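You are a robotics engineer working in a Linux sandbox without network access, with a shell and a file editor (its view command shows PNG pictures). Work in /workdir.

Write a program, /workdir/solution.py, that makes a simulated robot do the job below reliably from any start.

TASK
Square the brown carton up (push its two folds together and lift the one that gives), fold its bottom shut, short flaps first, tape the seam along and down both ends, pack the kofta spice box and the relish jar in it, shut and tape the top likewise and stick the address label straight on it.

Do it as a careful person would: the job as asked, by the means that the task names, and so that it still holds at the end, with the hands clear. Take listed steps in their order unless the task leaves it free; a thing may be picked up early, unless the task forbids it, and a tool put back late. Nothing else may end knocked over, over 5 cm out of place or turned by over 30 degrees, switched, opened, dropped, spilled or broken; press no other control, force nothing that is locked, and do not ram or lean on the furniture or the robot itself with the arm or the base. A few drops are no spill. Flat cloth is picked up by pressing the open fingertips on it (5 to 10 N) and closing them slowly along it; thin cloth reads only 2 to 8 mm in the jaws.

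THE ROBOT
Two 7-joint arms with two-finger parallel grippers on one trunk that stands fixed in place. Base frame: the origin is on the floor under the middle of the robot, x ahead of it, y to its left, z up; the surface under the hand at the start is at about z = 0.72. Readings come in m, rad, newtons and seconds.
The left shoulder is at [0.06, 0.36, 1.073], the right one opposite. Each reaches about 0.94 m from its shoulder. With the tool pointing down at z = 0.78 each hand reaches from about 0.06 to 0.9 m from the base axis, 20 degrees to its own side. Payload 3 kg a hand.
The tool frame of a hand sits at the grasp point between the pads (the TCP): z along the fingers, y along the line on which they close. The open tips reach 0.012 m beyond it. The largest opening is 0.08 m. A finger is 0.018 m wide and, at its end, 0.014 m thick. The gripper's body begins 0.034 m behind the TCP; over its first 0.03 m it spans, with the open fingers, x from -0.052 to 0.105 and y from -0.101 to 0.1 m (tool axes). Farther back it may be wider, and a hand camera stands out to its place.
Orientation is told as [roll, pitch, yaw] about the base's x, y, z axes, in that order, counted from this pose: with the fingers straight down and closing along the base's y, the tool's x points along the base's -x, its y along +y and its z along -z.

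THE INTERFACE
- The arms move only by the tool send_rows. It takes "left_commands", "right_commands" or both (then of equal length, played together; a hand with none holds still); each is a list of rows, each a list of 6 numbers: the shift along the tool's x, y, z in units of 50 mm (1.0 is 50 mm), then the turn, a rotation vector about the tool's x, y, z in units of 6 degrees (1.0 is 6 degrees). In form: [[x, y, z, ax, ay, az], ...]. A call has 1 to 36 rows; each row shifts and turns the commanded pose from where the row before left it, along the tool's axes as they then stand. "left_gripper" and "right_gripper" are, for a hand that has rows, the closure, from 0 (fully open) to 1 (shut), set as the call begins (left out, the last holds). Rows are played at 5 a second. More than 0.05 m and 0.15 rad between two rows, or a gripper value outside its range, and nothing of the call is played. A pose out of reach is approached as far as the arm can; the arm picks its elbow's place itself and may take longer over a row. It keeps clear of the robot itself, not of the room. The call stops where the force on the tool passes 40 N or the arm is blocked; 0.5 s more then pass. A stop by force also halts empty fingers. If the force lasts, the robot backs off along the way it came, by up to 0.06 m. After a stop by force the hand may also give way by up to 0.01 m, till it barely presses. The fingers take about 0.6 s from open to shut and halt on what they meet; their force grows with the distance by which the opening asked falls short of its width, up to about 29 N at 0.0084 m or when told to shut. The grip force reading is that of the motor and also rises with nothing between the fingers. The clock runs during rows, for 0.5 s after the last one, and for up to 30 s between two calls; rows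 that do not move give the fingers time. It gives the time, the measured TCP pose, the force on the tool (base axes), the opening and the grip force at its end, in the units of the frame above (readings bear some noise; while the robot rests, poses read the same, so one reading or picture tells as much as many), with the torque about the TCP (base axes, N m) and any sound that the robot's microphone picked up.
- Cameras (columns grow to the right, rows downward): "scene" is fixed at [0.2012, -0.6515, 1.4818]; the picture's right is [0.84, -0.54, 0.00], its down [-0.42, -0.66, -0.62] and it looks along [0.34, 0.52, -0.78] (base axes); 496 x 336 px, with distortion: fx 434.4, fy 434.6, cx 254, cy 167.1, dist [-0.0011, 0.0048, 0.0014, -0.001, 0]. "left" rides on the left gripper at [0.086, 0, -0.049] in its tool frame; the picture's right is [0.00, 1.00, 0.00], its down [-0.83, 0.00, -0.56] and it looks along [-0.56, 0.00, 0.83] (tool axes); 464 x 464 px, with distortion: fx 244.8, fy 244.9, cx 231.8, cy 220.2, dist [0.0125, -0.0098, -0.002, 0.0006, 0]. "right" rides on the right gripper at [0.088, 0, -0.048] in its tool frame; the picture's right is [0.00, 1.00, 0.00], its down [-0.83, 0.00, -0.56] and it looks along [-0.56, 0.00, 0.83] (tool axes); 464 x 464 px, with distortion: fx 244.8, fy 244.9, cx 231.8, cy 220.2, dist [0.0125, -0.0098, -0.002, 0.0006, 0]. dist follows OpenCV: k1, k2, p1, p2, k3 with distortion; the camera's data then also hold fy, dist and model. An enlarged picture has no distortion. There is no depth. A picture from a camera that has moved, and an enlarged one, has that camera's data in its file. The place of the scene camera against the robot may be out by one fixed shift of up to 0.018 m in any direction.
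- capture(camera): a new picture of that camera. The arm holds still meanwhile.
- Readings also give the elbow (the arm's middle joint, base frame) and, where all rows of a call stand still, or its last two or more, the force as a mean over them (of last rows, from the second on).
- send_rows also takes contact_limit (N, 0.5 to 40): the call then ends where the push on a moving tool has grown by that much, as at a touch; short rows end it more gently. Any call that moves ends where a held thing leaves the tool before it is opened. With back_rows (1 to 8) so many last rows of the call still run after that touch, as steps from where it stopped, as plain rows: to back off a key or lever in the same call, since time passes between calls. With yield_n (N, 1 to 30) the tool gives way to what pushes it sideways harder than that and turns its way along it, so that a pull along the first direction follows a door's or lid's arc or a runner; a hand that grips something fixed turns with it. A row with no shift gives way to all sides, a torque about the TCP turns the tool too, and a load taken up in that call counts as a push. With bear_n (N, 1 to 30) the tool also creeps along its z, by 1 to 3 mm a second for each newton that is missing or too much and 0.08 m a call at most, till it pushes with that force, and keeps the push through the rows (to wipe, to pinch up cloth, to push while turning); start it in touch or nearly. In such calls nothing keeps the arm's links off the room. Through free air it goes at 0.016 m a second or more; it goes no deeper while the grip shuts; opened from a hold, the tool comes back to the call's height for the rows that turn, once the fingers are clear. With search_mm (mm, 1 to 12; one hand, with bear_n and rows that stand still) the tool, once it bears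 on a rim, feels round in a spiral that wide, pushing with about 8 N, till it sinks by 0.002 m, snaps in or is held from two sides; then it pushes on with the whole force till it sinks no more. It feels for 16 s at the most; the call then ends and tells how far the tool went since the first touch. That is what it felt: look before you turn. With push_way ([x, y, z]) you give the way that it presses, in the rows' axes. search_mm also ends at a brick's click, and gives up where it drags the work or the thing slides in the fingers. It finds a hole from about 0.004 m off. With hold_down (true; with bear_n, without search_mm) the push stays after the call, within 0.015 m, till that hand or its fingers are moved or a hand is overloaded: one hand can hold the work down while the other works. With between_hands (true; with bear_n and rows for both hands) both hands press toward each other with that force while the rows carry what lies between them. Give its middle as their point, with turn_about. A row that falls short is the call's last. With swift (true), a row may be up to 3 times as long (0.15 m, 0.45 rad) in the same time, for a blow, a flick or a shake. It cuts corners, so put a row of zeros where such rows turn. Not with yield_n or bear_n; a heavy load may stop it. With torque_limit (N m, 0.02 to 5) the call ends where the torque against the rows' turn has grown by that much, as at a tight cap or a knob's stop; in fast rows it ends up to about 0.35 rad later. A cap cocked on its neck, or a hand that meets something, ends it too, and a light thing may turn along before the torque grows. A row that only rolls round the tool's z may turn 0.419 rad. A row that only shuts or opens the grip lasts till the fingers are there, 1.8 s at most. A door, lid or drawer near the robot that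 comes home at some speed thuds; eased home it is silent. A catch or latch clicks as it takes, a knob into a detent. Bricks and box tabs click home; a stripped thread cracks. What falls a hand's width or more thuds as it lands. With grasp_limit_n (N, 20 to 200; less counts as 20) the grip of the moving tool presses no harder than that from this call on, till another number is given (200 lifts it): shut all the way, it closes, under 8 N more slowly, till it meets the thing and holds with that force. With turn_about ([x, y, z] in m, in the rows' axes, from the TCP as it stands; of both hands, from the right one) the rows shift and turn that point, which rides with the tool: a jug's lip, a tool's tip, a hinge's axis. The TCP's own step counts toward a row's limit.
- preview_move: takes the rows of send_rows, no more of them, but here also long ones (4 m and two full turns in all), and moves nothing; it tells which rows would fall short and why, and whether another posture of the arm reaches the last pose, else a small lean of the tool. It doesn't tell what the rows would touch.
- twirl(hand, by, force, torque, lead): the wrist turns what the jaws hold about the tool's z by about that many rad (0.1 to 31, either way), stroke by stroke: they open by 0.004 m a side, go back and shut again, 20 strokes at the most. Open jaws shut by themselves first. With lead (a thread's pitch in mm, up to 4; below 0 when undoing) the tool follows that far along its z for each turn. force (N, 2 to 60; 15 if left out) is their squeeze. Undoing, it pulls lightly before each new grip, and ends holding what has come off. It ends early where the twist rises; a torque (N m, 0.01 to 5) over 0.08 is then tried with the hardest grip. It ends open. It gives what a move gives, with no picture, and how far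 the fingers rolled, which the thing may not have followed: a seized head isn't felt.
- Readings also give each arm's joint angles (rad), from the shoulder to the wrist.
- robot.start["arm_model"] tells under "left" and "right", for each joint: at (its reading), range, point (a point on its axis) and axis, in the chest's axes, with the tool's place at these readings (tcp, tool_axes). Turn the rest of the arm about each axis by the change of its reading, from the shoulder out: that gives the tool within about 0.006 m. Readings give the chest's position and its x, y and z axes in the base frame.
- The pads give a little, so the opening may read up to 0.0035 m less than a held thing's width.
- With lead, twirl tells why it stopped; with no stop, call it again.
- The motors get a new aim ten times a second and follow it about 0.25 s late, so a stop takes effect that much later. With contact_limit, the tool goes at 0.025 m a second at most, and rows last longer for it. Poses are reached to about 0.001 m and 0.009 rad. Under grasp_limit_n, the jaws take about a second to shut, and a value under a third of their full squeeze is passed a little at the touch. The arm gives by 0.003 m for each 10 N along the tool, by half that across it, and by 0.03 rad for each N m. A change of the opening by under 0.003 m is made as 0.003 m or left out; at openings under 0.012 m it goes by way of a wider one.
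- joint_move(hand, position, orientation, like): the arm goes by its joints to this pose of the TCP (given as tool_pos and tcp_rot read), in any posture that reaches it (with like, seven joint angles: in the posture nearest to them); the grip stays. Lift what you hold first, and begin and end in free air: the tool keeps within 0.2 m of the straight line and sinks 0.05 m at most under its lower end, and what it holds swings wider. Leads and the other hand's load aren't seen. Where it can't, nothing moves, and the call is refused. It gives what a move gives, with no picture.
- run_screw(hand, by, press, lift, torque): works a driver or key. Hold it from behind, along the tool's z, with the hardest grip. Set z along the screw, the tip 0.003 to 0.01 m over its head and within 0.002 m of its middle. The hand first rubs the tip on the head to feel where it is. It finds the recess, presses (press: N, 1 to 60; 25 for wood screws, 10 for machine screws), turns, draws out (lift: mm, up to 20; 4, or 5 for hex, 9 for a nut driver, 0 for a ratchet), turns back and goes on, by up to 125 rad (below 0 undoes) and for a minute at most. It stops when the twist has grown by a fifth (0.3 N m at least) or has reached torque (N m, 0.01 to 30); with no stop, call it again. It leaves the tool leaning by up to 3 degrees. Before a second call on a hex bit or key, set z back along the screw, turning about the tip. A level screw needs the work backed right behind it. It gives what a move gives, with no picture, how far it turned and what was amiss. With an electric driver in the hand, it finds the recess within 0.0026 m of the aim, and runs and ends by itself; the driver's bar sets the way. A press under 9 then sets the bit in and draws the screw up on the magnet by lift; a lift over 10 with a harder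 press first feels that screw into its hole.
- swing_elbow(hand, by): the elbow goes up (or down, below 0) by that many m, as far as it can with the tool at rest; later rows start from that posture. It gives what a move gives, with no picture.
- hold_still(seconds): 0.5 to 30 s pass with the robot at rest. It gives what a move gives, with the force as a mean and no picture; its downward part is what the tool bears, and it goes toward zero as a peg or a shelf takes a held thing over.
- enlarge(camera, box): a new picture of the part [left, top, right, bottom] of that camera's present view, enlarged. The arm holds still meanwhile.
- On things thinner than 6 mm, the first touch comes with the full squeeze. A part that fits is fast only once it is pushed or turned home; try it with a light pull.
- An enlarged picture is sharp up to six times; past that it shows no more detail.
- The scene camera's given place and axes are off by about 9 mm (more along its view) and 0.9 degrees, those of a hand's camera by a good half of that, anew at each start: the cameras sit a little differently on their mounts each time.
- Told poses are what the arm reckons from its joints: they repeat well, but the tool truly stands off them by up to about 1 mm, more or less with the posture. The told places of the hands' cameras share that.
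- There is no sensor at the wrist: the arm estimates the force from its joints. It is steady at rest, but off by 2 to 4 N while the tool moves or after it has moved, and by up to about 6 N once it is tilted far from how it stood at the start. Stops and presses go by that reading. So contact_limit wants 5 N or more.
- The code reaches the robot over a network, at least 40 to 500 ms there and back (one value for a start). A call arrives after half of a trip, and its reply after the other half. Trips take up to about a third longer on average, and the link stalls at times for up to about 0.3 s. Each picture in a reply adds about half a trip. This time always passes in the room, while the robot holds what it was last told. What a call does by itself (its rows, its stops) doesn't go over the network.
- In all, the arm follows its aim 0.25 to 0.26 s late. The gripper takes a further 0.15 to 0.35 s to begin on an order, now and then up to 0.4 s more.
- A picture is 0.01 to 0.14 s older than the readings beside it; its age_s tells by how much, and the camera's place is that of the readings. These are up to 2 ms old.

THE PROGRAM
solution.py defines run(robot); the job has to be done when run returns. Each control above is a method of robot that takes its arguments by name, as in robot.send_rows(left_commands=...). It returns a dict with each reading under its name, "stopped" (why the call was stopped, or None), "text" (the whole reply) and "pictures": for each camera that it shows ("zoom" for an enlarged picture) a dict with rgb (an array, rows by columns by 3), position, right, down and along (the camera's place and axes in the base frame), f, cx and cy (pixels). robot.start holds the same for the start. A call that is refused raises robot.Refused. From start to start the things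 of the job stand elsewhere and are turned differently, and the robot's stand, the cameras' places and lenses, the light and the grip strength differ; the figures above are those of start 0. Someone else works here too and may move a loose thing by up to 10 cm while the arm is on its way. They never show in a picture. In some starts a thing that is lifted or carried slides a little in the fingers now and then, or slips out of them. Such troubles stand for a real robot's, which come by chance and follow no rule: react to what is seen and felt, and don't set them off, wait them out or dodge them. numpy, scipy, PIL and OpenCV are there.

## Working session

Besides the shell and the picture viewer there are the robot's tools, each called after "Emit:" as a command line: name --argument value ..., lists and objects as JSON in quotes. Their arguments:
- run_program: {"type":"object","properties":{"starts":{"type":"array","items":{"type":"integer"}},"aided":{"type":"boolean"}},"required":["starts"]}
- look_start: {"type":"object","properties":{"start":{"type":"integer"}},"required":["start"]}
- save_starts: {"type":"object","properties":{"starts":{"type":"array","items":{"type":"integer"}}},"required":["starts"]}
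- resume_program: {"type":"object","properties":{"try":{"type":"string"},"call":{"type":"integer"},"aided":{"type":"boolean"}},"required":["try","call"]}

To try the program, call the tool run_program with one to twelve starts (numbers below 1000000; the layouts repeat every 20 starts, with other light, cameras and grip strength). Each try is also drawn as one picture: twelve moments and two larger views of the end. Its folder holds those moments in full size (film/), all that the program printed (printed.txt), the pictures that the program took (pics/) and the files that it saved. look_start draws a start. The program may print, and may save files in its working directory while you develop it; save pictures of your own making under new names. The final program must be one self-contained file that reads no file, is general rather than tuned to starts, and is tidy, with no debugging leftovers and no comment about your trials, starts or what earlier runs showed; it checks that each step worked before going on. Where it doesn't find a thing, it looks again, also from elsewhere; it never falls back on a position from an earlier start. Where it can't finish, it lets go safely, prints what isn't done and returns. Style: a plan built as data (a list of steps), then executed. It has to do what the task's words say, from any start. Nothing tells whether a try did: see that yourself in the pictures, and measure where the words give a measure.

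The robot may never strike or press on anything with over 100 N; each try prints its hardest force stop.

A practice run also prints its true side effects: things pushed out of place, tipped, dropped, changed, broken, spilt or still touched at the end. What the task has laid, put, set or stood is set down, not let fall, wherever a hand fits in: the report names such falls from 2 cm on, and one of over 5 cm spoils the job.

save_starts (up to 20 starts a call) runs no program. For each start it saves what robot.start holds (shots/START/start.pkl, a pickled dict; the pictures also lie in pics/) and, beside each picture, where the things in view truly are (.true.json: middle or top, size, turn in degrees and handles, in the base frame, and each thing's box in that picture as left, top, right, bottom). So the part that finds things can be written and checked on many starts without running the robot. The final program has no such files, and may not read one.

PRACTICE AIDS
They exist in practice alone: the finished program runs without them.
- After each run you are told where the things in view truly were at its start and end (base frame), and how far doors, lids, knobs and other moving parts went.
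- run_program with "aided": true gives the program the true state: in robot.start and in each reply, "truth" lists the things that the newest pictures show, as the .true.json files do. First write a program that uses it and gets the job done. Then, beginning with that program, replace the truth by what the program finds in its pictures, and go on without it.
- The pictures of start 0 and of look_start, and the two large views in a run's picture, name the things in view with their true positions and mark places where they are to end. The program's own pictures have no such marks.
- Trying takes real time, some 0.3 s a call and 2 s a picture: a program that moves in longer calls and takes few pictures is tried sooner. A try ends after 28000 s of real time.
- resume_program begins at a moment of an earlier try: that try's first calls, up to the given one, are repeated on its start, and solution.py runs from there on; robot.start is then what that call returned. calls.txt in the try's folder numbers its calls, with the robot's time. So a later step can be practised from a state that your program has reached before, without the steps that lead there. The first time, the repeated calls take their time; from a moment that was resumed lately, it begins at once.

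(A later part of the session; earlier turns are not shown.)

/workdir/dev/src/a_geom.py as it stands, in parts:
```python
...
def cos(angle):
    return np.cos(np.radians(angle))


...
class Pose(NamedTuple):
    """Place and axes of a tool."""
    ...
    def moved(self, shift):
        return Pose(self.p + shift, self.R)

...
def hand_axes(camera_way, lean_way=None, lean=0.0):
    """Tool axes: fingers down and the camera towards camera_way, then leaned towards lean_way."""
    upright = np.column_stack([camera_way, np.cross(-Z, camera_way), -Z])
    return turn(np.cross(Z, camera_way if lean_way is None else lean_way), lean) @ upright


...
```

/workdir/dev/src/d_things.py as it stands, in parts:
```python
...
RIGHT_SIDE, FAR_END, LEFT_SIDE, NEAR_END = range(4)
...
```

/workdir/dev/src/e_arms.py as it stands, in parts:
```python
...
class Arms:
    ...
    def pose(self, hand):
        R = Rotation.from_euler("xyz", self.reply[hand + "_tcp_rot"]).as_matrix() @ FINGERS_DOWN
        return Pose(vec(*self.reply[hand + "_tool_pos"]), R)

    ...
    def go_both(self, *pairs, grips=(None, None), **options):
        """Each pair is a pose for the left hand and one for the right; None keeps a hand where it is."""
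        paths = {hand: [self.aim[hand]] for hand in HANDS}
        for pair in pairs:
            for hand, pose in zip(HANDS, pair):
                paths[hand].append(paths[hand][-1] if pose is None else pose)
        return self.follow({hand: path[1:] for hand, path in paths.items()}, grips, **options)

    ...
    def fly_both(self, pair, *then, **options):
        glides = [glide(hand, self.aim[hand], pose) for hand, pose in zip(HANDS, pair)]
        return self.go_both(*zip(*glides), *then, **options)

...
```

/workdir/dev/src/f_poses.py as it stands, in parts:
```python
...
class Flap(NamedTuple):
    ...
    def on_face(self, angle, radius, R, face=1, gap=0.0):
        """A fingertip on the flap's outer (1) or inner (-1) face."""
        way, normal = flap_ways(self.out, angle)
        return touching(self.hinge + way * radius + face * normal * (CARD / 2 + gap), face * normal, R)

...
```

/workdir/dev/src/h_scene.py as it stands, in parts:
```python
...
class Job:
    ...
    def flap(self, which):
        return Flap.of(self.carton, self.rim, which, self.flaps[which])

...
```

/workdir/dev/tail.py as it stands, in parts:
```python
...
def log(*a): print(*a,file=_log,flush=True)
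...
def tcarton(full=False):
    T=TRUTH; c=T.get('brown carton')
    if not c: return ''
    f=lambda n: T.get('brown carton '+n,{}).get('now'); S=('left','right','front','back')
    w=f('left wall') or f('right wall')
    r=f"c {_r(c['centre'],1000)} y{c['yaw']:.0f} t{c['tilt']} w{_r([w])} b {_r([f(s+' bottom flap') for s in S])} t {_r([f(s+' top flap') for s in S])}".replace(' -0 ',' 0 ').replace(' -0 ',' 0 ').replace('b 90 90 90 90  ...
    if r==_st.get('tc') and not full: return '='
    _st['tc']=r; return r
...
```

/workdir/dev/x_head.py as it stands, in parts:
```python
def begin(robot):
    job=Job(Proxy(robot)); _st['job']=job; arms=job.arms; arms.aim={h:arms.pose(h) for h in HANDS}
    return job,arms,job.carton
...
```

```bash
cd /workdir/dev; cat build.py tail.py dry.py; cat t_spots.py; cat lg.sh; cat sm.py
```

```text
"""build.py final | build.py [upto] [try step]"""
import sys,glob,pickle,base64,numpy as np
src=''.join(open(f).read().rstrip('\n')+'\n\n' for f in sorted(glob.glob('/workdir/dev/src/[a-y]_*.py'))).rstrip('\n')+'\n'
a=sys.argv[1:]
if a[:1]!=['final']:
    upto=int(a[0]) if a else 99; first=0; state=''; call=0
    if len(a)>1:
        first=int(a[2]); call,st=pickle.load(open(f'/workdir/runs/{a[1]}/state{first}.pkl','rb')); state=base64.b64encode(pickle.dumps(st)).decode()
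        print('resume',a[1],'call',call)
    m=pickle.load(open('/workdir/shots/1/start.pkl','rb'))['arm_model']
    jr={h:np.array(m[h]['range']).T.tolist() for h in ('left','right')}
    src+=f"\nUPTO={upto}; FIRST={first}; CALL0={call}; STATE={state!r}; SAVE_VIEWS=True; AIDED_LOOK=True; JOINT_RANGES={jr}\n"+open('/workdir/dev/tail.py').read()
    import os
    if os.path.exists('/workdir/dev/extra.py'): src+=open('/workdir/dev/extra.py').read()
compile(src,'solution.py','exec'); open('/workdir/solution.py','w').write(src); print(len(src.split('\n')),'lines')

# ======== development tail
import os, sys, pickle, time, base64, traceback
np.set_printoptions(precision=4, suppress=True, linewidth=200)
TRUTH={}; _log=open('log.txt','w'); _st=dict(calls=CALL0,pic=0,job=None,step=0)
def log(*a): print(*a,file=_log,flush=True)
def _r(v,k=1,f='.0f'): return ' '.join('?' if x is None else format(x*k,f) for x in v)
def tcarton(full=False):
    T=TRUTH; c=T.get('brown carton')
    if not c: return ''
    f=lambda n: T.get('brown carton '+n,{}).get('now'); S=('left','right','front','back')
    w=f('left wall') or f('right wall')
    r=f"c {_r(c['centre'],1000)} y{c['yaw']:.0f} t{c['tilt']} w{_r([w])} b {_r([f(s+' bottom flap') for s in S])} t {_r([f(s+' top flap') for s in S])}".replace(' -0 ',' 0 ').replace(' -0 ',' 0 ').replace('b 90 90 90 90 ','')
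    if r==_st.get('tc') and not full: return '='
    _st['tc']=r; return r
def _where():
    out=[]; f=sys._getframe(2)
    while f and f.f_code.co_name not in ('perform','_perform'):
        if f.f_code.co_name not in ('order','follow','go','go_both','fly','fly_both','picture','look','_look','look_from','<listcomp>','<dictcomp>') : out.append(f'{f.f_code.co_name}:{f.f_lineno}')
        f=f.f_back
    return '<'.join(out[:2])
def swivel(h,o):
    R_=Rotation.from_euler('xyz',o[h+'_tcp_rot']).as_matrix()@FINGERS_DOWN; a=unit(vec(*o[h+'_tool_pos'])-R_[:,2]*.21-SHOULDER[h]); side=unit(np.cross(Z,a)); up=np.cross(a,side); e=vec(*o[h+'_elbow'])-SHOULDER[h]
    return np.degrees(np.arctan2(e@side*(1 if h=='left' else -1),e@up))
class Proxy:
    def __init__(s,robot): s._r=robot; s.start=robot.start; s.Refused=robot.Refused; s._note(robot.start)
    def _note(s,o):
        t=o.get('truth') or []
        for x in (t.get('things',[]) if isinstance(t,dict) else t): TRUTH[x['name']]=x
    def __getattr__(s,n):
        def call(**kw):
            o=getattr(s._r,n)(**kw); _st['calls']+=1; s._note(o); _st['last']=o
            if n not in ('capture','enlarge','preview_move'):
                m=f"{_st['calls']} {o['time']:.0f}s {_where()}"
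                for h in HANDS:
                    if h+'_commands' in kw or kw.get('hand')==h:
                        q=vec(*o[h+'_joint angles']); lo,hi=JR[h]; g=np.minimum(q-lo,hi-q)
                        m+=f" |{h[0].upper()} {_r(o[h+'_tool_pos'],1000)} F {_r(o[h+'_wrist_force'])} w{o[h+'_width']*1000:.1f} e{swivel(h,o):.0f}"+(f" j{g.argmin()+1}:{g.min():.2f}" if g.min()<0.3 else '')+(f' tw{q[2]:.1f}' if abs(q[2])>.7 else '')
                m+=' | '+tcarton()+' '+' '.join(l for l in o['text'].split('\n') if l.startswith('heard') or 'out of reach' in l and n!='swing_elbow')+(' STOP '+o['stopped'][:90] if o['stopped'] else '')
                J=_st['job']; H=J and J.held
                if H and H[0]!='carton':
                    g=TRUTH.get({'jar':'relish jar','box':'kofta spice box','gun':'red tape gun'}[H[0]]); h=H[1]
                    if g and g is not _st.get('lastg'):
                        _st['lastg']=g; R_=Rotation.from_euler('xyz',o[h+'_tcp_rot']).as_matrix()@FINGERS_DOWN; d=R_.T@(vec(*g['centre'])-o[h+'_tool_pos'])
                        if np.abs(d-_st.get('inhand',9)).max()>0.0025: m+=f" inhand {_r(d,1000)} t{g.get('tilt')}"; _st['inhand']=d
                for n_ in ('kofta spice box','relish jar','red tape gun','address label','label feeder','leaflet'):
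                    g=TRUTH.get(n_)
                    if g:
                        k_=n_.split()[-1]; now=vec(*g['centre']); old=_st.get(k_)
                        if old is not None and np.linalg.norm(now-old)>0.004 and not (H and H[0]==k_): m+=f" *{k_} {_r(now,1000)} y{g['yaw']:.0f} t{g.get('tilt')}"
                        _st[k_]=now
                log(m)
            return o
        return call
_lo=vec(-2.86,-1.73,-2.86,0.105,-2.86,-0.576,-3.648); JR=JOINT_RANGES
_look0=Job.look; VIEWS=[]
def _look(job,hand):
    d_=job.arms.pose(hand).p-job.arms.aim[hand].p; a_=np.degrees(Rotation.from_matrix(job.arms.pose(hand).R.T@job.arms.aim[hand].R).magnitude())
    if np.linalg.norm(d_)>.0018 or a_>.7: log(f'   drift {hand} {_r(d_,1000,".1f")} {a_:.2f}')
    v=_look0(job,hand); _st['pic']+=1; name=f"v{_st['calls']:03d}{hand[0]}"
    if SAVE_VIEWS:
        p=dict(_st['last']['pictures'][hand]); p['rgb']=cv2.imencode('.png',p['rgb'])[1]
        pickle.dump(dict(p=p,T=dict(TRUTH),mount=job.mounts[hand],grey=v.grey,free=np.packbits(v.free),pose={h:tuple(job.arms.pose(h)) for h in HANDS},where=_where()),open(name+'.pkl','wb'))
    log('   look',name,_where()); return v
Job.look=_look
_fit0=fit_outline
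def fit_outline(*a,**k):
    v,f=_fit0(*a,**k); w=_where()
    if not w.startswith(('find','refined','<genexpr>')): log('   fit',w,np.round(v,4),f'{f:.2f}')
    return v,f
def _plain(x):
    if isinstance(x,Place): return ('Place',tuple(x))
    if isinstance(x,Pose): return ('Pose',tuple(x))
    if isinstance(x,Block): return ('Block',tuple(x))
    if isinstance(x,list): return [_plain(v) for v in x]
    if isinstance(x,tuple): return ('tuple',[_plain(v) for v in x])
    if isinstance(x,dict): return {k:_plain(v) for k,v in x.items()}
    return x
def _rich(x):
    if isinstance(x,tuple) and len(x)==2 and isinstance(x[0],str): return tuple(_rich(x[1])) if x[0]=='tuple' else {'Place':Place,'Pose':Pose,'Block':Block}[x[0]](*x[1])
    if isinstance(x,list): return [_rich(v) for v in x]
    if isinstance(x,dict): return {k:_rich(v) for k,v in x.items()}
    return x
def true_place(name):
    n,d={'carton':('brown carton',0),'label':('address label',90),'jar':('relish jar',0),'box':('kofta spice box',0),'gun':('red tape gun',0),'leaflet':('leaflet',90)}.get(name,('',0))
    if n not in TRUTH: return None
    g=TRUTH[n]; p=Place(*g['centre'][:2],g['yaw']+d)
    if name=='carton' and g['centre'][2]>0.76:
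        w=TRUTH.get(n+' left wall',TRUTH.get(n+' right wall',{})).get('now',90); s=1 if g['centre'][2]>0.81 else -1
        return p.shifted(0.075*cos(w),s*(0.0018+0.075*sin(w)))
    return p.shifted(-0.0965) if name=='leaflet' else p
def errs(job):
    s=''
    for name,p in job.places.items():
        t=true_place(name)
        if t is None: s+=f' {name}=({p.x:.3f},{p.y:.3f},{p.yaw:.0f})'; continue
        d=p.axes.T@(p.at()-t.at())*1000; s+=f' {name}=({p.x:.3f},{p.y:.3f},{p.yaw:.0f})[{d[0]:.0f},{d[1]:.0f}'+('' if name=='jar' else f',{wrap(p.yaw-t.yaw,180):.0f}')+']'
    return s
_perform0=perform
def _perform(job,step):
    k=FULL.index(step)
    _st['job']=job; t0=time.process_time(); log(f"== {k} {step.name} (call {_st['calls']})")
    pickle.dump((_st['calls'],_plain(dict({a:b for a,b in job.__dict__.items() if a!='arms'},aim=job.arms.aim))),open(f'state{k}.pkl' if not os.path.exists(f'state{k}.pkl') else f'state{k}_{_st["calls"]}.pkl','wb'))
    if k>=UPTO: raise Trouble('end of the practice')
    def action(job):
        try: return step.action(job)
        except Exception as e:
            log('!! TROUBLE',repr(e)[:200],traceback.extract_tb(e.__traceback__)[-1].lineno)
            if not isinstance(e,Trouble): log(traceback.format_exc())
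            raise
    try: _perform0(job,step._replace(action=action))
    finally:
        if AIDED_LOOK and TRUTH: job.arms.robot.capture(camera='scene')
        log(f'   cpu {time.process_time()-t0:.0f}s',errs(job),f'sh {job.shear:.0f} fl',_r(job.flaps),'|',tcarton(True)); pickle.dump(TRUTH,open(f'truth{k}.pkl','wb'))
perform=_perform; FULL=list(PLAN)
if STATE:
    _init0=Job.__init__
    def _init(job,robot):
        _init0(job,robot); st=_rich(pickle.loads(base64.b64decode(STATE))); job.arms.aim=st.pop('aim'); job.__dict__.update(st)
    Job.__init__=_init
    PLAN=[s_._replace(done=lambda job,d=s_.done: _st['job'] is None or d(job)) if k_<FIRST else s_ for k_,s_ in enumerate(PLAN)]; FULL=PLAN
_run0=run; _print=print
def run(robot):
    globals()['print']=lambda *a,**k: _print(*a,**k) if k else _print(' '.join(map(str,a))[:110])
    try: _run0(Proxy(robot))
    except Exception as e: _print('CRASH',repr(e)[:150]); log(traceback.format_exc())
_grip0=handle_in
def handle_in(view):
    job=_st['job']
    if TRUTH: job.arms.robot.capture(camera='scene')
    g=TRUTH.get('red tape gun'); P=job.arms.pose('right'); r=_grip0(view)
    log('   handle',_r(r),'grip',job.arms.reply['right_finger_force'],*(('gun in hand',_r(P.R.T@(vec(*g['centre'])-P.p),1000,'.1f'),'tilt',g.get('tilt')) if g else ()))
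    return r
_share0=View.share
def _share(*a):
    r=_share0(*a); log(f'   share {r:.2f}'); return r
View.share=_share
_tape0=tape_shows
def tape_shows(*a):
    r=_tape0(*a); log('   tape_shows',r); return r
_area0=changed_area
def changed_area(*a):
    r=_area0(*a); log(f'   changed area {r*1e4:.1f} cm2'); return r
"""dry run on known layouts: no physics, no pictures; reports joint limits and clearances. dry.py layouts..."""
from lays import *
import kin, traceback
ARM={h:kin.Arm(h) for h in HANDS}
class Mock:
    class Refused(Exception): pass
    def __init__(s,k):
        s.start=pickle.load(open(f'/workdir/shots/{k}/start.pkl','rb')); s.o=dict(s.start); s.q={h:vec(*s.start[h+'_joint angles']) for h in HANDS}
        s.P={h:Pose(vec(*s.start[h+'_tool_pos']),Rotation.from_euler('xyz',s.start[h+'_tcp_rot']).as_matrix()@FINGERS_DOWN) for h in HANDS}; s.t=0; s.bad={}; s.n=0
    def flag(s,kind,val):
        f=sys._getframe(2)
        while f.f_code.co_name in ('order','follow','go','go_both','fly','fly_both','rise','look_from','roll'): f=f.f_back
        key=(s.step,f'{f.f_code.co_name}:{f.f_lineno}',kind); s.bad[key]=min(s.bad.get(key,9),val)
    def swing_elbow(s,**kw): return dict(s.o,stopped=None,text='')
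    def send_rows(s,**kw):
        hs=[h for h in HANDS if h+'_commands' in kw]; s.n+=1; s.t+=.8
        for h in hs:
            g=kw.get(h+'_gripper')
            if g is not None:
                w=0.08*(1-g); J=s.job
                if g==1 and J.held and J.held[1]==h: w=THICKNESS.get(J.held[0],.003)
                elif g==1: w=.003
                s.o[h+'_width']=w
        rows=list(zip(*[kw[h+'_commands'] for h in hs]))
        for i,rr in enumerate(rows):
            s.t+=.2
            for h,r in zip(hs,rr):
                r=vec(*r); assert np.linalg.norm(r[:3])<=1 and np.linalg.norm(r[3:])*6<8.59
                p,R=s.P[h]; s.P[h]=Pose(p+R@r[:3]*.05,R@Rotation.from_rotvec(r[3:]*6,degrees=True).as_matrix())
            if not KIN: continue
            for h in hs:
                p,R=s.P[h]; last=s.__dict__.setdefault('last',{}).get(h)
                if last is not None and i<len(rows)-1 and np.linalg.norm(last.p-p)<.025 and np.abs(last.R-R).max()<.1: continue
                s.last[h]=s.P[h]; a=ARM[h]; q,e1,e2=a.ik(s.q[h],p,R,8); 
                if e1>.002: q,e1,e2=a.ik(q,p,R,20)
                if e1>.002:
                    for q1 in (s.q[h],a.q0):
                        q2=a.ik(q1,p,R,60)
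                        if q2[1]<e1-.001: q,e1,e2=q2
                        if e1<.002: break
                if e1<.002 and q[3]>.35: s.q[h]=q
                m=np.minimum(q-a.lo,a.hi-q)
                if e1+e2*.002>.003: s.flag(h[0]+'REACH'+f'j{m.argmin()+1}',-e1-e2*.002)
                elif m.min()<.08: s.flag(h[0]+f'j{m.argmin()+1}',m.min())
                pts=hand_points([s.P[h]],round(s.o[h+'_width'],2))
                if h=='right' and s.job.held and s.job.held[0]=='gun':
                    gp=np.concatenate([b.points() for b in gun_blocks(s.P[h])]); pts=np.concatenate([pts,gp])
                    if sys._getframe(3).f_back.f_code.co_name!='roll' and clearance(pts,[Block.standing(s.job.carton,(-END,END),(-SIDE,SIDE),(0,s.job.rim-TABLE+.005))])<.008: s.flag('gun-carton',clearance(pts,s.job.shapes['carton']))
                o=[x for x in HANDS if x!=h][0]
                for name,sh in s.job.shapes.items():
                    if name!='carton' and name not in s.free and not (name in('jar','box','gun') and np.linalg.norm(p[:2]-s.job.places[name][:2])<.06):
                        c=clearance(pts,sh)
                        if c<.005: s.flag(h[0]+'-'+name,c)
                c=clearance(pts,hand_blocks(s.P[o],s.o[o+'_width']))
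                if c<.015: s.flag('hands',c)
                A,B=a.fk(q)[2],ARM[o].fk(s.q[o])[2]
                d=min(np.linalg.norm(u-v) for u in (A[3],A[4],(A[3]+A[4])/2) for v in (B[3],B[4],(B[3]+B[4])/2))
                if d<.215: s.flag('arms',d)
        for h in HANDS: s.o[h+'_tool_pos']=s.P[h].p; s.o[h+'_tcp_rot']=Rotation.from_matrix(s.P[h].R@FINGERS_DOWN).as_euler('xyz')
        return dict(s.o,stopped=None,text='heard: rip, snap')
def _seek(job,name,views=(),near=None,roughly=False): job.note(name,job.places[name]); return job.places[name]
def _ml(job,guess,shear): job.watch(guess.at(z=TABLE+.17)); job.note('carton',guess); job.shear=88
def _ms(job,flaps=None,guess=None,views=None):
    flaps=job.flaps=job.flaps if flaps is None else flaps; p=guess or job.carton; job.watch(p.at(z=job.rim)); half=SIDE+FLAP*sin(max(0,-min(flaps))); job.note('carton',p,[Block.standing(p,(-END,END),(-half,half),(0,job.rim+FLAP-TABLE))]); return [0]
import lib; lib.handle_in=lambda v: vec(0,0); lib.fit_outline=lambda v,o,g,*a:(vec(*g),1); lib.tape_shows=lambda *a:True; lib.interior=lambda *a:0; lib.changed_area=lambda *a:1
Job.park=lambda job: None; Job.look=lambda job,hand: type('V',(),dict(white=0,share=lambda *a:0))(); Job.confirm=lambda job,name,hand: None; Job.seek=_seek; Job.measure_lying=_ml; Job.measure_standing=_ms
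if os.path.exists('dry_extra.py'): exec(open('dry_extra.py').read())
KIN=sys.argv[1]=='kin'; L=layouts(); ims=[]
for k in (map(int,sys.argv[2:]) if sys.argv[2:] else range(20)):
    r=Mock(k); job=r.job=Job(r); P=dict(L[k]); job.table=P.pop('table'); t0=time.time(); r.step=0; r.free=()
    for n,p in P.items(): job.note(n,p)
    job.arms.fly_both([PARK[h] for h in HANDS]); ex=[]; moves=0; before=dict(job.places)
    for r.step,st in list(enumerate(PLAN))[1:]:
        r.free=('label',) if 'label' in st.name else ()
        try: (r.step in(1,2,18) and st.done(job)) or st.action(job)
        except Exception as e: print('  EXC',st.name,repr(e)); traceback.print_exc(limit=-2); break
        for n in ('jar','box'):
            if job.places[n]!=before[n]: moves+=1; ex.append((block_faces(n,job.places[n]),(0,0,255) if r.step<3 else (200,0,200)))
        before=dict(job.places)
    S_=job.spots; fixed=[b for n in ('label','gun','leaflet') for b in blocks_of(n,P[n])]; w=S_['work']
    print(k,f"slide {S_['square'].distance(P['carton'])*1000:.0f} sq {clearance(placed(squaring_room(),S_['square']),fixed)*1000:.0f} stand {np.round(S_['stand'][:2],2)} work {np.round(w,3)} room {clearance(w.at(z=0)+working_room(w.yaw),fixed)*1000:.0f} reach {reach_margin('right',taping_extremes(w,RIM_INVERTED)+taping_extremes(w,RIM_UPRIGHT))*1000:.0f} moves {moves} pushed {job.carton.distance(w)*1000:.0f} elbow {elbow_room(job.carton)*1000:.0f} t={r.t:.0f}s cpu {time.time()-t0:.0f}",'; '.join(f'{a} {b} {c} {v:.3f}' for (a,b,c),v in r.bad.items() if not (c=='hands' and v>.004 or c=='arms' and v>.195 or c=='gun-carton' and v>-.005 or c[1]=='j' and v>.03)),flush=True)
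    ex+=[(lying_faces(S_['square']),(0,120,0)),(standing_faces((*w,90,*OPEN),RIM_INVERTED),(0,0,0)),(standing_faces((*S_['stand'],90,*OPEN),RIM_INVERTED),(0,160,160))]
    im=paint(L[k],ex); cv2.putText(im,str(k),(5,20),0,.6,(0,0,0)); ims.append(im)
save(ims,5)
from lays import *
import lib
def rich(x):
    if isinstance(x,tuple) and len(x)==2 and isinstance(x[0],str): return tuple(rich(x[1])) if x[0]=='tuple' else {'Place':Place,'Pose':Pose,'Block':Block}[x[0]](*x[1])
    if isinstance(x,list): return [rich(v) for v in x]
    if isinstance(x,dict): return {k:rich(v) for k,v in x.items()}
    return x
def load(run,k):
    job=Job.__new__(Job); job.__dict__.update(rich(pickle.load(open(f'/workdir/runs/{run}/state{k}.pkl','rb'))[1])); return job
if __name__=='__main__':
    job=load('085_start15',2); name='box'
    print(job.spots, handy(job,'box',job.places['box']))
    j2=load('085_start15',11); print(handy(j2,'box',j2.places['box']), j2.carton,[ (h,best_grasp(j2,'box',h,moving_grasps('box',j2.places['box']))[1]) for h in HANDS])
    print([round(grasp_margin('box','left',p,j2.blocks_besides('box')),4) for p in moving_grasps('box',j2.places['box'])])
    others=job.blocks_besides(name); fellow=job.places['jar']
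    def freedom(place):
        points = np.concatenate([block.points(0.03) for block in blocks_of(name, place)])
        return min(leeway(job, blocks_of(name, place)), clearance(points, others), job.table_margin(points) - 0.02, place.distance(fellow) - 0.13, 0.025)
    for y in np.arange(0.45,-0.01,-0.03):
        print(f'{y:.2f}',' '.join((f'{max(handy(job,name,Place(x,y,a)) for a in (0,45,90,135) if freedom(Place(x,y,a))>.02)*1000:4.0f}' if any(freedom(Place(x,y,a))>.02 for a in (0,45,90,135)) else '   .') for x in np.arange(0.34,0.72,0.03)))
#!/bin/bash
# lg.sh [dir-pattern] [from step] [to step]
cd /workdir/runs; d=$(ls -d ${1:-}*_start* 2>/dev/null | tail -1); [ -d "$1" ] && d=$1; echo $d
awk -v a=${2:-0} -v b=${3:-99} '/^== /{k=$2} k>=a&&k<=b' $d/log.txt | grep -v -E "^ +look|watch:|^[0-9]+ [0-9]+s rise:" | sed -E 's/<action:[0-9]+//; s/ -0( |$)/ 0\1/g; s/ -0( |$)/ 0\1/g; s/ (label|gun|leaflet)=\([^)]*\)(\[[^]]*\])?//g' | cut -c1-${W:-210}
"""sm.py RUN [-v]: one paragraph per start of a batch"""
import sys,glob,re,os
pat=sys.argv[1] if len(sys.argv)>1 and sys.argv[1][0]!='-' else sorted(os.path.basename(d)[:3] for d in glob.glob('/workdir/runs/*_start*'))[-1]
for d in sorted(glob.glob(f'/workdir/runs/{pat}_start*'),key=lambda d:int(d.split('start')[1])):
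    if not os.path.exists(d+'/log.txt'): print(d,'no log'); continue
    L=open(d+'/log.txt').read().split('\n'); k=-1; out=[]; jm={}; fm={}; st=''; ends={}
    for l in L:
        if l.startswith('== '): k=int(l.split()[1])
        m=re.match(r'(\d+) (\d+)s (\S*)',l); w=m and m.group(3).split('<')[0]
        if m:
            for h,f,j in re.findall(r'\|([LR]) \S+ \S+ \S+ F (\S+ \S+ \S+) w\S+ e\S+( j\d:\S+)?',l):
                if j and float(j.split(':')[1])<.04: jm[(k,h,j[1:3])]=w
                F=sum(float(x)**2 for x in f.split())**.5
                if F>(36 if k==3 else 26): fm[(k,h)]=max(fm.get((k,h),(0,)),(round(F),w))
            if 'STOP' in l and 'as much as was' not in l: out.append(f'{k}/{m.group(1)} {w} STOP '+l.split('hand): ')[-1][:45])
            if 'reach' in l: out.append(f'{k}/{m.group(1)} {w} reach')
            if 'thud' in l: out.append(f'{k}/{m.group(1)} {w} thud')
            for s in re.findall(r'\*(\w+) (\S+ \S+ \S+ y\S+ t\S+)',l):
                if not (s[0] in('jar','box') and k>(10 if s[0]=='box' else 11) or s[0]=='label' and k>=18): out.append(f'{k}/{m.group(1)} {w} *{s[0]} {s[1]}')
        if l.startswith('!!'): out.append(f'{k} '+l[12:110])
        if l.startswith('   cpu'): ends[k]=l.split('| ')[-1]
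    print(os.path.basename(d),'last',k,'|',ends.get(max(ends),'') if ends else '')
    if '-v' in sys.argv: print('    '+' / '.join(f"{a}:{re.sub(r'^c \S+ \S+ \S+ y\S+ t\S+ ','',b)}" for a,b in ends.items() if a in (3,4,5,7,8,10,13,14,15,16,17)))
    for o in out[:14]: print('    ',o)
    if jm or fm: print('     limits',' '.join(f'{a}{b}{c}@{w}' for (a,b,c),w in jm.items()),'forces',' '.join(f'{a}{b}{v[0]}@{v[1]}' for (a,b),v in fm.items()))
```

```bash
cd /workdir/dev; python build.py 8 091_start50 4
```

```text
resume 091_start50 call 79
2068 lines
```

Emit:
resume_program --try "091_start50" --call 79 --aided true

```text
start 50: the program ran to its end; ended at 290 s after 54 calls; force stops 0; side effects: none; picture: runs/092_start50/film.png
truly, at the start (base frame, m): brown carton middle [0.6, -0.225, 0.722], turned -90.0 degrees; kofta spice box middle [0.516, 0.037, 0.74], turned -58.0 degrees; brown carton inside top [0.555, -0.225, 0.798], turned -90.0 degrees; relish jar middle [0.597, 0.071, 0.752], turned 86.0 degrees; address label middle [0.695, 0.03, 0.795], turned -90.0 degrees; brown carton back bottom flap middle [0.511, -0.375, 0.731], turned to 0.0 degrees (shut 90.0, open 0.0); brown carton right bottom flap middle [0.515, -0.41, 0.724], turned to -0.0 degrees (shut 90.0, open 0.0); label feeder middle [0.721, 0.03, 0.757], turned -90.0 degrees; brown carton front bottom flap middle [0.511, -0.225, 0.722], turned to 0.0 degrees (shut 90.0, open 0.0); brown carton left bottom flap middle [0.515, -0.19, 0.728], turned to 0.0 degrees (shut 90.0, open 0.0); brown carton back wall middle [0.6, -0.375, 0.731], turned to 178.0 degrees (shut 90.0, open 0.0); brown carton right wall middle [0.6, -0.41, 0.724], turned to 2.0 degrees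 (shut 90.0, open 0.0); brown carton left wall middle [0.6, -0.19, 0.728], turned to 2.0 degrees (shut 90.0, open 0.0); brown carton back top flap middle [0.689, -0.375, 0.731], turned to 0.0 degrees (shut 90.0, open 0.0); brown carton right top flap middle [0.685, -0.41, 0.724], turned to -0.0 degrees (shut 90.0, open 0.0); brown carton front top flap middle [0.689, -0.225, 0.722], turned to 0.0 degrees (shut 90.0, open 0.0)
truly, at the end (base frame, m): brown carton middle [0.534, -0.088, 0.846], turned -160.0 degrees; kofta spice box middle [0.489, 0.27, 0.74], turned 0.0 degrees; relish jar middle [0.611, 0.178, 0.752], turned 26.0 degrees; address label middle [0.695, 0.03, 0.795], turned -90.0 degrees; brown carton front bottom flap middle [0.542, -0.113, 0.925], turned to 42.6 degrees (shut 90.0, open 0.0); brown carton back bottom flap middle [0.57, -0.206, 0.92], turned to 52.8 degrees (shut 90.0, open 0.0); brown carton right bottom flap middle [0.488, -0.188, 0.894], turned to 88.7 degrees (shut 90.0, open 0.0); brown carton back wall middle [0.58, -0.235, 0.846], turned to 92.5 degrees (shut 90.0, open 0.0); brown carton right wall middle [0.452, -0.2, 0.846], turned to 87.5 degrees (shut 90.0, open 0.0); brown carton left bottom flap middle [0.626, -0.135, 0.894], turned to 88.5 degrees (shut 90.0, open 0.0); brown carton back top flap middle [0.58, -0.233, 0.758], turned to 2.1 degrees (shut 90.0, open 0.0); brown carton front top flap middle [0.534, -0.089, 0.758], turned to 0.6 degrees (shut 90.0, open 0.0); brown carton right top flap middle [0.452, -0.2, 0.762], turned to -0.0 degrees (shut 90.0, open 0.0)
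truly, parts that move: brown carton back bottom flap turns from 90 (shut) to 0 (open) degrees: 0 at the start, -19.1 to 90.4 on the way, 52.8 at the end; brown carton right bottom flap turns from 90 (shut) to 0 (open) degrees: -0 at the start, -0 to 112 on the way, 88.7 at the end; brown carton front bottom flap turns from 90 (shut) to 0 (open) degrees: 0 at the start, -2.4 to 85.6 on the way, 42.6 at the end; brown carton left bottom flap turns from 90 (shut) to 0 (open) degrees: 0 at the start, 0 to 116.5 on the way, 88.5 at the end; brown carton back wall turns from 90 (shut) to 0 (open) degrees: 178 at the start, 45 to 178 on the way, 92.5 at the end; brown carton right wall turns from 90 (shut) to 0 (open) degrees: 2 at the start, 2 to 135 on the way, 87.5 at the end; brown carton left wall turns from 90 (shut) to 0 (open) degrees: 2 at the start, 2 to 135 on the way, 87.5 at the end; brown carton back top flap turns from 90 (shut) to 0 (open) degrees: 0 at the start, -0.4 to 4.7 on the way, 2.1 at the end
Stopped, as end of the practice. Not done: tape the bottom; turn it upright; spread the top open; pack the spi
```

```bash
cd /workdir/dev; W=190 ./lg.sh 092_start50 4 5; python build.py 6 091_start57 4
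```

```text
092_start50
== 4 stand it bottom up (call 79)
80 157s stand_up:1465 |L 370 -225 995 F -2 0 2 w39.7 e10 |R 449 -520 1081 F -1 0 1 w80.0 e8 | c 502 -191 722 y-89 t0 w79 b 0 0 0 0 t 0 0 0 0 
81 160s stand_up:1466 |L 392 -224 872 F -2 -3 2 w39.7 e8 | = 
82 162s stand_up:1467 |L 393 -226 892 F 1 -4 5 w12.2 e8 | c 500 -190 722 y-89 t0 w77 b 0 0 1 -18 t 0 0 0 0 
83 166s stand_up:1471 |L 480 -223 1023 F 0 -1 1 w3.2 e13 | c 356 -189 864 y-89 t70 w76 b 0 0 1 -19 t 0 0 1 0 
84 170s stand_up:1472 |L 637 -122 1006 F -3 -5 3 w3.2 e13 | c 502 -96 860 y-90 t77 w76 b 0 0 1 -13 t 0 0 1 0 
85 172s set_down:1336<stand_up:1473 |L 637 -119 964 F 1 -3 6 w3.2 e13 | c 486 -93 852 y-90 t91 w78 b 0 0 1 0 t 0 0 3 0 
86 175s release:1326<set_down:1337 |L 638 -119 964 F -1 0 2 w32.2 e14 | c 482 -96 846 y-88 t90 w78 b 0 0 1 -9 t 0 0 2 0 
   cpu 6s  carton=(0.556,-0.109,-88)[1,-1,0] jar=(0.609,0.178,0)[-2,0] box=(0.488,0.269,0)[-1,-1,0] sh 78 fl 2 1 -8 0 | c 482 -96 846 y-88 t90 w78 b 0 0 1 -9 t 0 0 2 0
== 5 fold the bottom's short flaps (call 91)
92 189s fold_short_flaps_together:1489 |L 567 50 954 F -1 0 3 w0.0 e-3 |R 547 -269 954 F 0 -2 1 w0.0 e-5 | = 
93 196s fold_short_flaps_together:1491 |L 569 -22 897 F -2 -4 9 w0.0 e-2 |R 544 -198 896 F -2 0 5 w0.0 e-7 | c 484 -112 846 y-90 t90 w88 b 116 112 -1 -15 t 0 0 -1 2 
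94 198s fold_short_flaps_together:1492 |L 569 -17 941 F -2 -2 0 w0.0 e-2 |R 545 -202 940 F 1 0 -2 w0.0 e-5 | c 480 -112 846 y-89 t90 w87 b 61 58 -1 -14 t 0 0 -1 1 
95 200s fold_short_flaps_together:1493 |L 568 32 991 F -2 -2 2 w0.0 e-2 |R 547 -252 990 F 0 0 1 w0.0 e-3 | = 
   cpu 5s  carton=(0.554,-0.116,-89)[1,-2,0] jar=(0.609,0.178,0)[-2,0] box=(0.488,0.269,0)[-1,-1,0] sh 86 fl -1 58 -14 62 | c 480 -112 846 y-89 t90 w87 b 61 58 -1 -14 t 0 0 -1 1
resume 091_start57 call 77
2068 lines
```

Emit:
resume_program --try "091_start57" --call 77 --aided true

```text
start 57: the program ran to its end; ended at 242 s after 32 calls; force stops 1, the hardest at 46 N; side effects: none; picture: runs/093_start57/film.png
truly, at the start (base frame, m): brown carton middle [0.514, -0.127, 0.722], turned -87.0 degrees; kofta spice box middle [0.6, 0.2, 0.74], turned -64.0 degrees; brown carton inside top [0.47, -0.13, 0.798], turned -87.0 degrees; relish jar middle [0.393, 0.045, 0.752], turned -58.0 degrees; address label middle [0.594, 0.065, 0.795], turned -88.0 degrees; label feeder middle [0.62, 0.066, 0.757], turned -88.0 degrees; brown carton back wall middle [0.521, -0.277, 0.731], turned to 178.0 degrees (shut 90.0, open 0.0); brown carton right wall middle [0.523, -0.312, 0.724], turned to 2.0 degrees (shut 90.0, open 0.0); brown carton back top flap middle [0.61, -0.273, 0.731], turned to 0.0 degrees (shut 90.0, open 0.0); brown carton right top flap middle [0.608, -0.308, 0.724], turned to -0.0 degrees (shut 90.0, open 0.0); brown carton back bottom flap middle [0.433, -0.281, 0.731], turned to 0.0 degrees (shut 90.0, open 0.0); brown carton right bottom flap middle [0.438, -0.316, 0.724], turned to -0.0 degrees (shut 90.0, open 0.0); red tape gun middle [0.492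, -0.5, 0.749], turned 10.0 degrees; leaflet middle [0.8, -0.184, 0.853], turned -88.0 degrees; brown carton left top flap middle [0.597, -0.088, 0.728], turned to 0.0 degrees (shut 90.0, open 0.0); brown carton front top flap middle [0.603, -0.123, 0.722], turned to 0.0 degrees (shut 90.0, open 0.0)
truly, at the end (base frame, m): brown carton middle [0.408, -0.124, 0.846], turned -86.0 degrees; kofta spice box middle [0.609, 0.268, 0.74], turned 45.0 degrees; brown carton inside top [0.485, -0.119, 0.891], turned -86.0 degrees; relish jar middle [0.4, 0.239, 0.752], turned -58.0 degrees; address label middle [0.594, 0.065, 0.795], turned -88.0 degrees; brown carton front bottom flap middle [0.407, -0.124, 0.935], turned to -1.2 degrees (shut 90.0, open 0.0); brown carton right bottom flap middle [0.492, -0.201, 0.912], turned to 61.2 degrees (shut 90.0, open 0.0); brown carton left bottom flap middle [0.478, -0.046, 0.909], turned to 65.0 degrees (shut 90.0, open 0.0); brown carton back bottom flap middle [0.565, -0.122, 0.935], turned to -4.3 degrees (shut 90.0, open 0.0); brown carton right wall middle [0.492, -0.234, 0.846], turned to 86.7 degrees (shut 90.0, open 0.0); brown carton left wall middle [0.478, -0.011, 0.846], turned to 86.7 degrees (shut 90.0, open 0.0); brown carton back wall middle [0.562, -0.122, 0.846], turned to 93.3 degrees (shut 90.0, open 0.0); brown carton right top flap middle [0.492, -0.234, 0.762], turned to -0.0 degrees (shut 90.0, open 0.0); brown carton left top flap middle [0.478, -0.011, 0.762], turned to 0.0 degrees (shut 90.0, open 0.0); brown carton front top flap middle [0.408, -0.124, 0.758], turned to -0.5 degrees (shut 90.0, open 0.0); brown carton back top flap middle [0.562, -0.122, 0.758], turned to 0.1 degrees (shut 90.0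, open 0.0)
truly, parts that move: brown carton back wall turns from 90 (shut) to 0 (open) degrees: 178 at the start, 45 to 178 on the way, 93.3 at the end; brown carton right wall turns from 90 (shut) to 0 (open) degrees: 2 at the start, 2 to 135 on the way, 86.7 at the end; brown carton back top flap turns from 90 (shut) to 0 (open) degrees: 0 at the start, 0 to 2.6 on the way, 0.1 at the end; brown carton right top flap turns from 90 (shut) to 0 (open) degrees: -0 at the start, -0 to -0 on the way, -0 at the end; brown carton back bottom flap turns from 90 (shut) to 0 (open) degrees: 0 at the start, -13.8 to 0 on the way, -4.3 at the end; brown carton right bottom flap turns from 90 (shut) to 0 (open) degrees: -0 at the start, -0 to 117.4 on the way, 61.2 at the end; brown carton left top flap turns from 90 (shut) to 0 (open) degrees: 0 at the start, 0 to 0 on the way, 0 at the end; brown carton front top flap turns from 90 (shut) to 0 (open) degrees: 0 at the start, -0.7 to 1.4 on the way, -0.5 at the end
Trouble on trying to fold the bottom's short flaps: stopped in row 22 (right hand): the force on the tool pass
Stopped, as end of the practice. Not done: turn it for taping; fold the bottom's long flaps; tape the bottom;
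```

```bash
cd /workdir/dev; W=230 ./lg.sh 093_start57 4 5
```

```text
093_start57
== 4 stand it bottom up (call 77)
78 163s stand_up:1465 |L 288 -177 998 F 0 0 -2 w40.0 e4 |R 161 -758 1079 F 0 1 0 w79.9 e37 tw-0.9 | c 418 -140 722 y-87 t0 w79 b 0 0 0 0 t 0 0 0 0 
79 166s stand_up:1466 |L 309 -177 874 F -1 2 -1 w40.0 e8 | = 
80 168s stand_up:1467 |L 310 -176 890 F 2 0 -2 w14.6 e8 | c 418 -139 722 y-88 t0 w78 b 0 0 0 -14 t 0 0 0 0 
81 172s stand_up:1471 |L 398 -172 1025 F -2 1 -3 w3.2 e4 | c 254 -129 902 y-87 t87 w71 b 0 0 0 -2 t 0 0 1 0 
82 175s stand_up:1472 |L 558 -160 1004 F -2 0 -2 w3.2 e7 | c 414 -111 882 y-90 t87 w72 b 0 0 0 -2 t 0 0 1 0 
83 177s set_down:1336<stand_up:1473 |L 558 -160 962 F -2 1 -1 w3.2 e7 | c 412 -112 847 y-89 t90 w71 b 0 0 0 0 t 0 0 1 0 
84 179s release:1326<set_down:1337 |L 557 -160 962 F -1 1 -1 w32.4 e8 | c 411 -111 846 y-89 t90 w71 b 0 0 0 0 t 0 0 1 0 
   drift left 0.6 1.0 1.6 0.55
   cpu 5s  carton=(0.485,-0.135,-89)[1,0,-0] jar=(0.401,0.239,0)[1,0] box=(0.610,0.268,45)[1,-1,0] sh 71 fl 3 1 0 0 | c 411 -111 846 y-89 t90 w71 b 0 0 0 0 t 0 0 1 0
== 5 fold the bottom's short flaps (call 89)
90 194s fold_short_flaps_together:1489 |L 508 24 952 F -3 3 -1 w0.0 e-5 |R 461 -292 952 F -1 0 0 w0.0 e22 tw-1.4 | = 
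91 199s fold_short_flaps_together:1491 |L 511 -49 928 F -1 6 3 w0.0 e-8 |R 463 -222 923 F -3 -5 5 w0.0 e22 tw-1.6 | c 411 -125 846 y-91 t90 w85 b 59 62 -4 -5 t 0 0 1 1  STOP stopped in row 22 (right hand): the force on the tool pa
!! TROUBLE Trouble('stopped in row 22 (right hand): the force on the tool passed its limit at 46 N (the readings are from after the stop); the commanded pose is now the measured one') 772
94 206s park:1119<take_stock:1886 |L 398 249 1078 F -1 -1 -2 w0.0 e-3 |R 451 -518 1079 F 0 1 -1 w0.0 e11 | = 
95 207s take_posture:814<untwist:1126 |L 400 250 1080 F 0 0 -2 w0.0 e-0 | = 
96 208s take_posture:814<untwist:1126 |R 451 -520 1080 F 0 0 0 w0.0 e0 | = 
   cpu 6s  carton=(0.486,-0.122,-89)[0,-2,1] jar=(0.401,0.239,0)[1,0] box=(0.610,0.268,45)[1,-1,0] sh 83 fl 5 32 -6 29 | c 412 -114 846 y-90 t90 w84 b 28 31 -1 -4 t 0 0 1 1
== 5 fold the bottom's short flaps (call 100)
101 221s fold_short_flaps_together:1489 |L 493 36 952 F -4 1 -1 w0.0 e-4 |R 478 -280 952 F -1 0 -2 w0.0 e-1 | = 
102 228s fold_short_flaps_together:1491 |L 494 -35 895 F -2 0 4 w0.0 e-6 |R 477 -210 894 F -2 2 4 w0.0 e-3 | c 414 -124 846 y-89 t90 w90 b 117 117 -1 -4 t 0 0 -1 3 
103 230s fold_short_flaps_together:1492 |L 494 -31 939 F -2 2 -1 w0.0 e-5 |R 477 -214 939 F -1 0 -2 w0.0 e-2 | c 408 -124 846 y-86 t90 w87 b 65 61 -1 -4 t 0 0 0 0 
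104 231s fold_short_flaps_together:1493 |L 494 19 988 F -3 1 0 w0.0 e-3 |R 478 -264 989 F -1 0 -2 w0.0 e1 | = 
   cpu 5s  carton=(0.485,-0.123,-86)[0,0,-0] jar=(0.401,0.239,0)[1,0] box=(0.610,0.268,45)[1,-1,0] sh 86 fl -1 62 -5 65 | c 408 -124 846 y-86 t90 w87 b 65 61 -1 -4 t 0 0 0 0
```

```bash
cd /workdir/runs/093_start57; ls; ls film; cat calls.txt | sed -n 86,95p | cut -c1-300; sed -n '/^== 4/,/^94/p' log.txt | grep -E "watch|rise" | cut -c1-220
```

```text
calls.txt
film
film.png
log.txt
pics
printed.txt
solution.py
state4.pkl
state5.pkl
state5_100.pkl
state6.pkl
truth4.pkl
truth5.pkl
v087l.pkl
v088r.pkl
v098l.pkl
v099r.pkl
v107l.pkl
v108r.pkl
00_0s.png
01_23s.png
02_40s.png
03_62s.png
04_82s.png
05_96s.png
06_116s.png
07_139s.png
08_158s.png
09_191s.png
10_217s.png
11_242s.png
86 185.0 s send_rows
87 185.2 s capture
88 185.5 s capture
89 191.1 s capture
90 194.2 s send_rows
91 199.3 s send_rows
92 200.6 s send_rows
93 201.9 s send_rows
94 205.8 s send_rows
95 206.8 s joint_move
85 180s rise:797<watch:1174 |L 558 -159 1019 F -1 1 -3 w32.4 e7 | = 
86 185s watch:1175<measure_standing:1191 |L 360 -39 1129 F -0 0 -2 w79.7 e-3 |R 436 -323 1127 F 0 1 -1 w79.9 e11 | = 
   look v087l watch:1177<measure_standing:1191
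   look v088r watch:1177<measure_standing:1191
92 201s rise:797<let_go:1874 |L 509 -51 1028 F -3 0 -2 w0.0 e-4 | c 411 -125 846 y-91 t90 w85 b 28 62 -1 -6 t 0 0 1 1 
93 202s rise:797<let_go:1874 |R 464 -220 1028 F 0 0 -1 w0.0 e26 tw-1.0 | c 412 -114 846 y-90 t90 w84 b 28 31 -1 -4 t 0 0 1 1 
```

View /workdir/runs/093_start57/film.png

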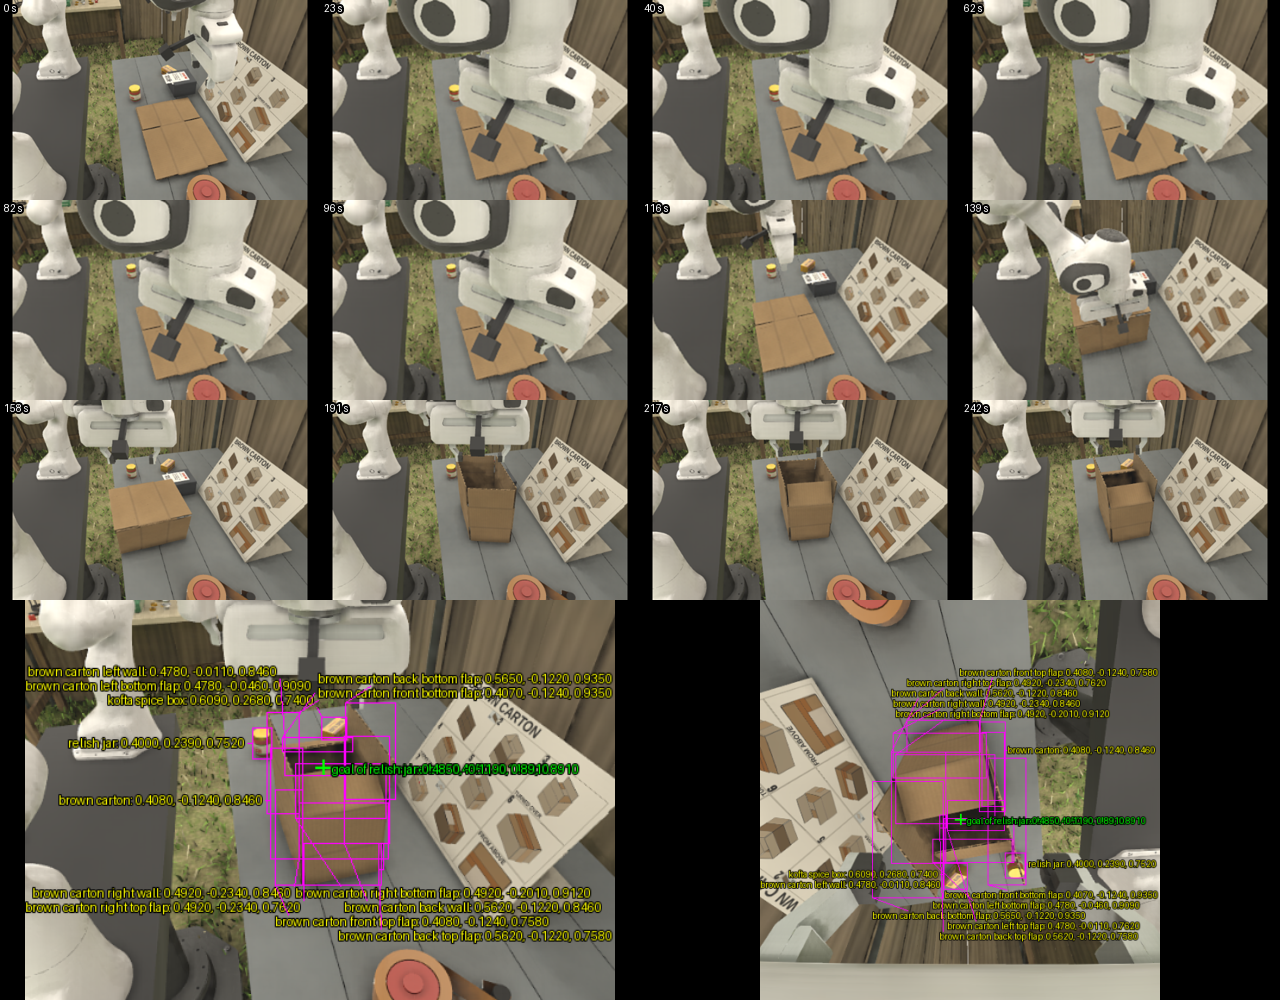

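```bash
cd /workdir/dev; cat x_head.py mkx.sh; cat > x1.py <<'E'
def run(robot):
    job=begin(robot); arms=job.arms
    flaps = job.flap(NEAR_END), job.flap(FAR_END)
    aside = min(0.08 * cos(job.shear), 0.04)
    def pushing(angle, gap=0.0):
        radius = np.interp(angle, (20, 45, 90, 120), (0.06, 0.04, 0.029, 0.031))
        return [flap.on_face(angle, radius, hand_axes(flap.out, lean=55), gap=gap).moved(np.cross(flap.out, Z) * aside) for flap in flaps]
    ready = pushing(0, 0.03)
    arms.fly_both([Pose(pose.p + Z * 0.1 + flap.out * 0.03, hand_axes(flap.out, lean=30)) for pose, flap in zip(ready, flaps)], ready, grips=(1, 1))
    for a in range(0,121,10):
        try: arms.go_both(pushing(max(a-5,0)),pushing(a), step=0.01)
        except Trouble as t: log('T',t); break
        arms.robot.capture(camera='scene'); log(a,tcarton(True))
        if a in (40,60,70,80): arms.robot.capture(camera='right')
E
./mkx.sh x1.py 093_start57 5
```

```text
def begin(robot):
    job=Job(Proxy(robot)); _st['job']=job; arms=job.arms; arms.aim={h:arms.pose(h) for h in HANDS}
    return job,arms,job.carton
def show(arms,t=''):
    r=arms.reply; _print(t,'F',_r(arms.force('right'),1,'.1f'),'T',_r(r['right_torque'],1,'.2f'),f"w{arms.width('right')*1000:.1f} g{r['right_finger_force']:.1f}",arms.heard,tcarton()); arms.heard=''
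#!/bin/bash
# mkx.sh file run step
cat x_head.py $1 > extra.py; python build.py 99 $2 $3; rm extra.py
resume 093_start57 call 89
2087 lines
```

```bash
cd /workdir/dev; sed -i 's/job=begin(robot); arms=job.arms/job,arms,_=begin(robot)/' x1.py; ./mkx.sh x1.py 093_start57 5
```

```text
resume 093_start57 call 89
2087 lines
```

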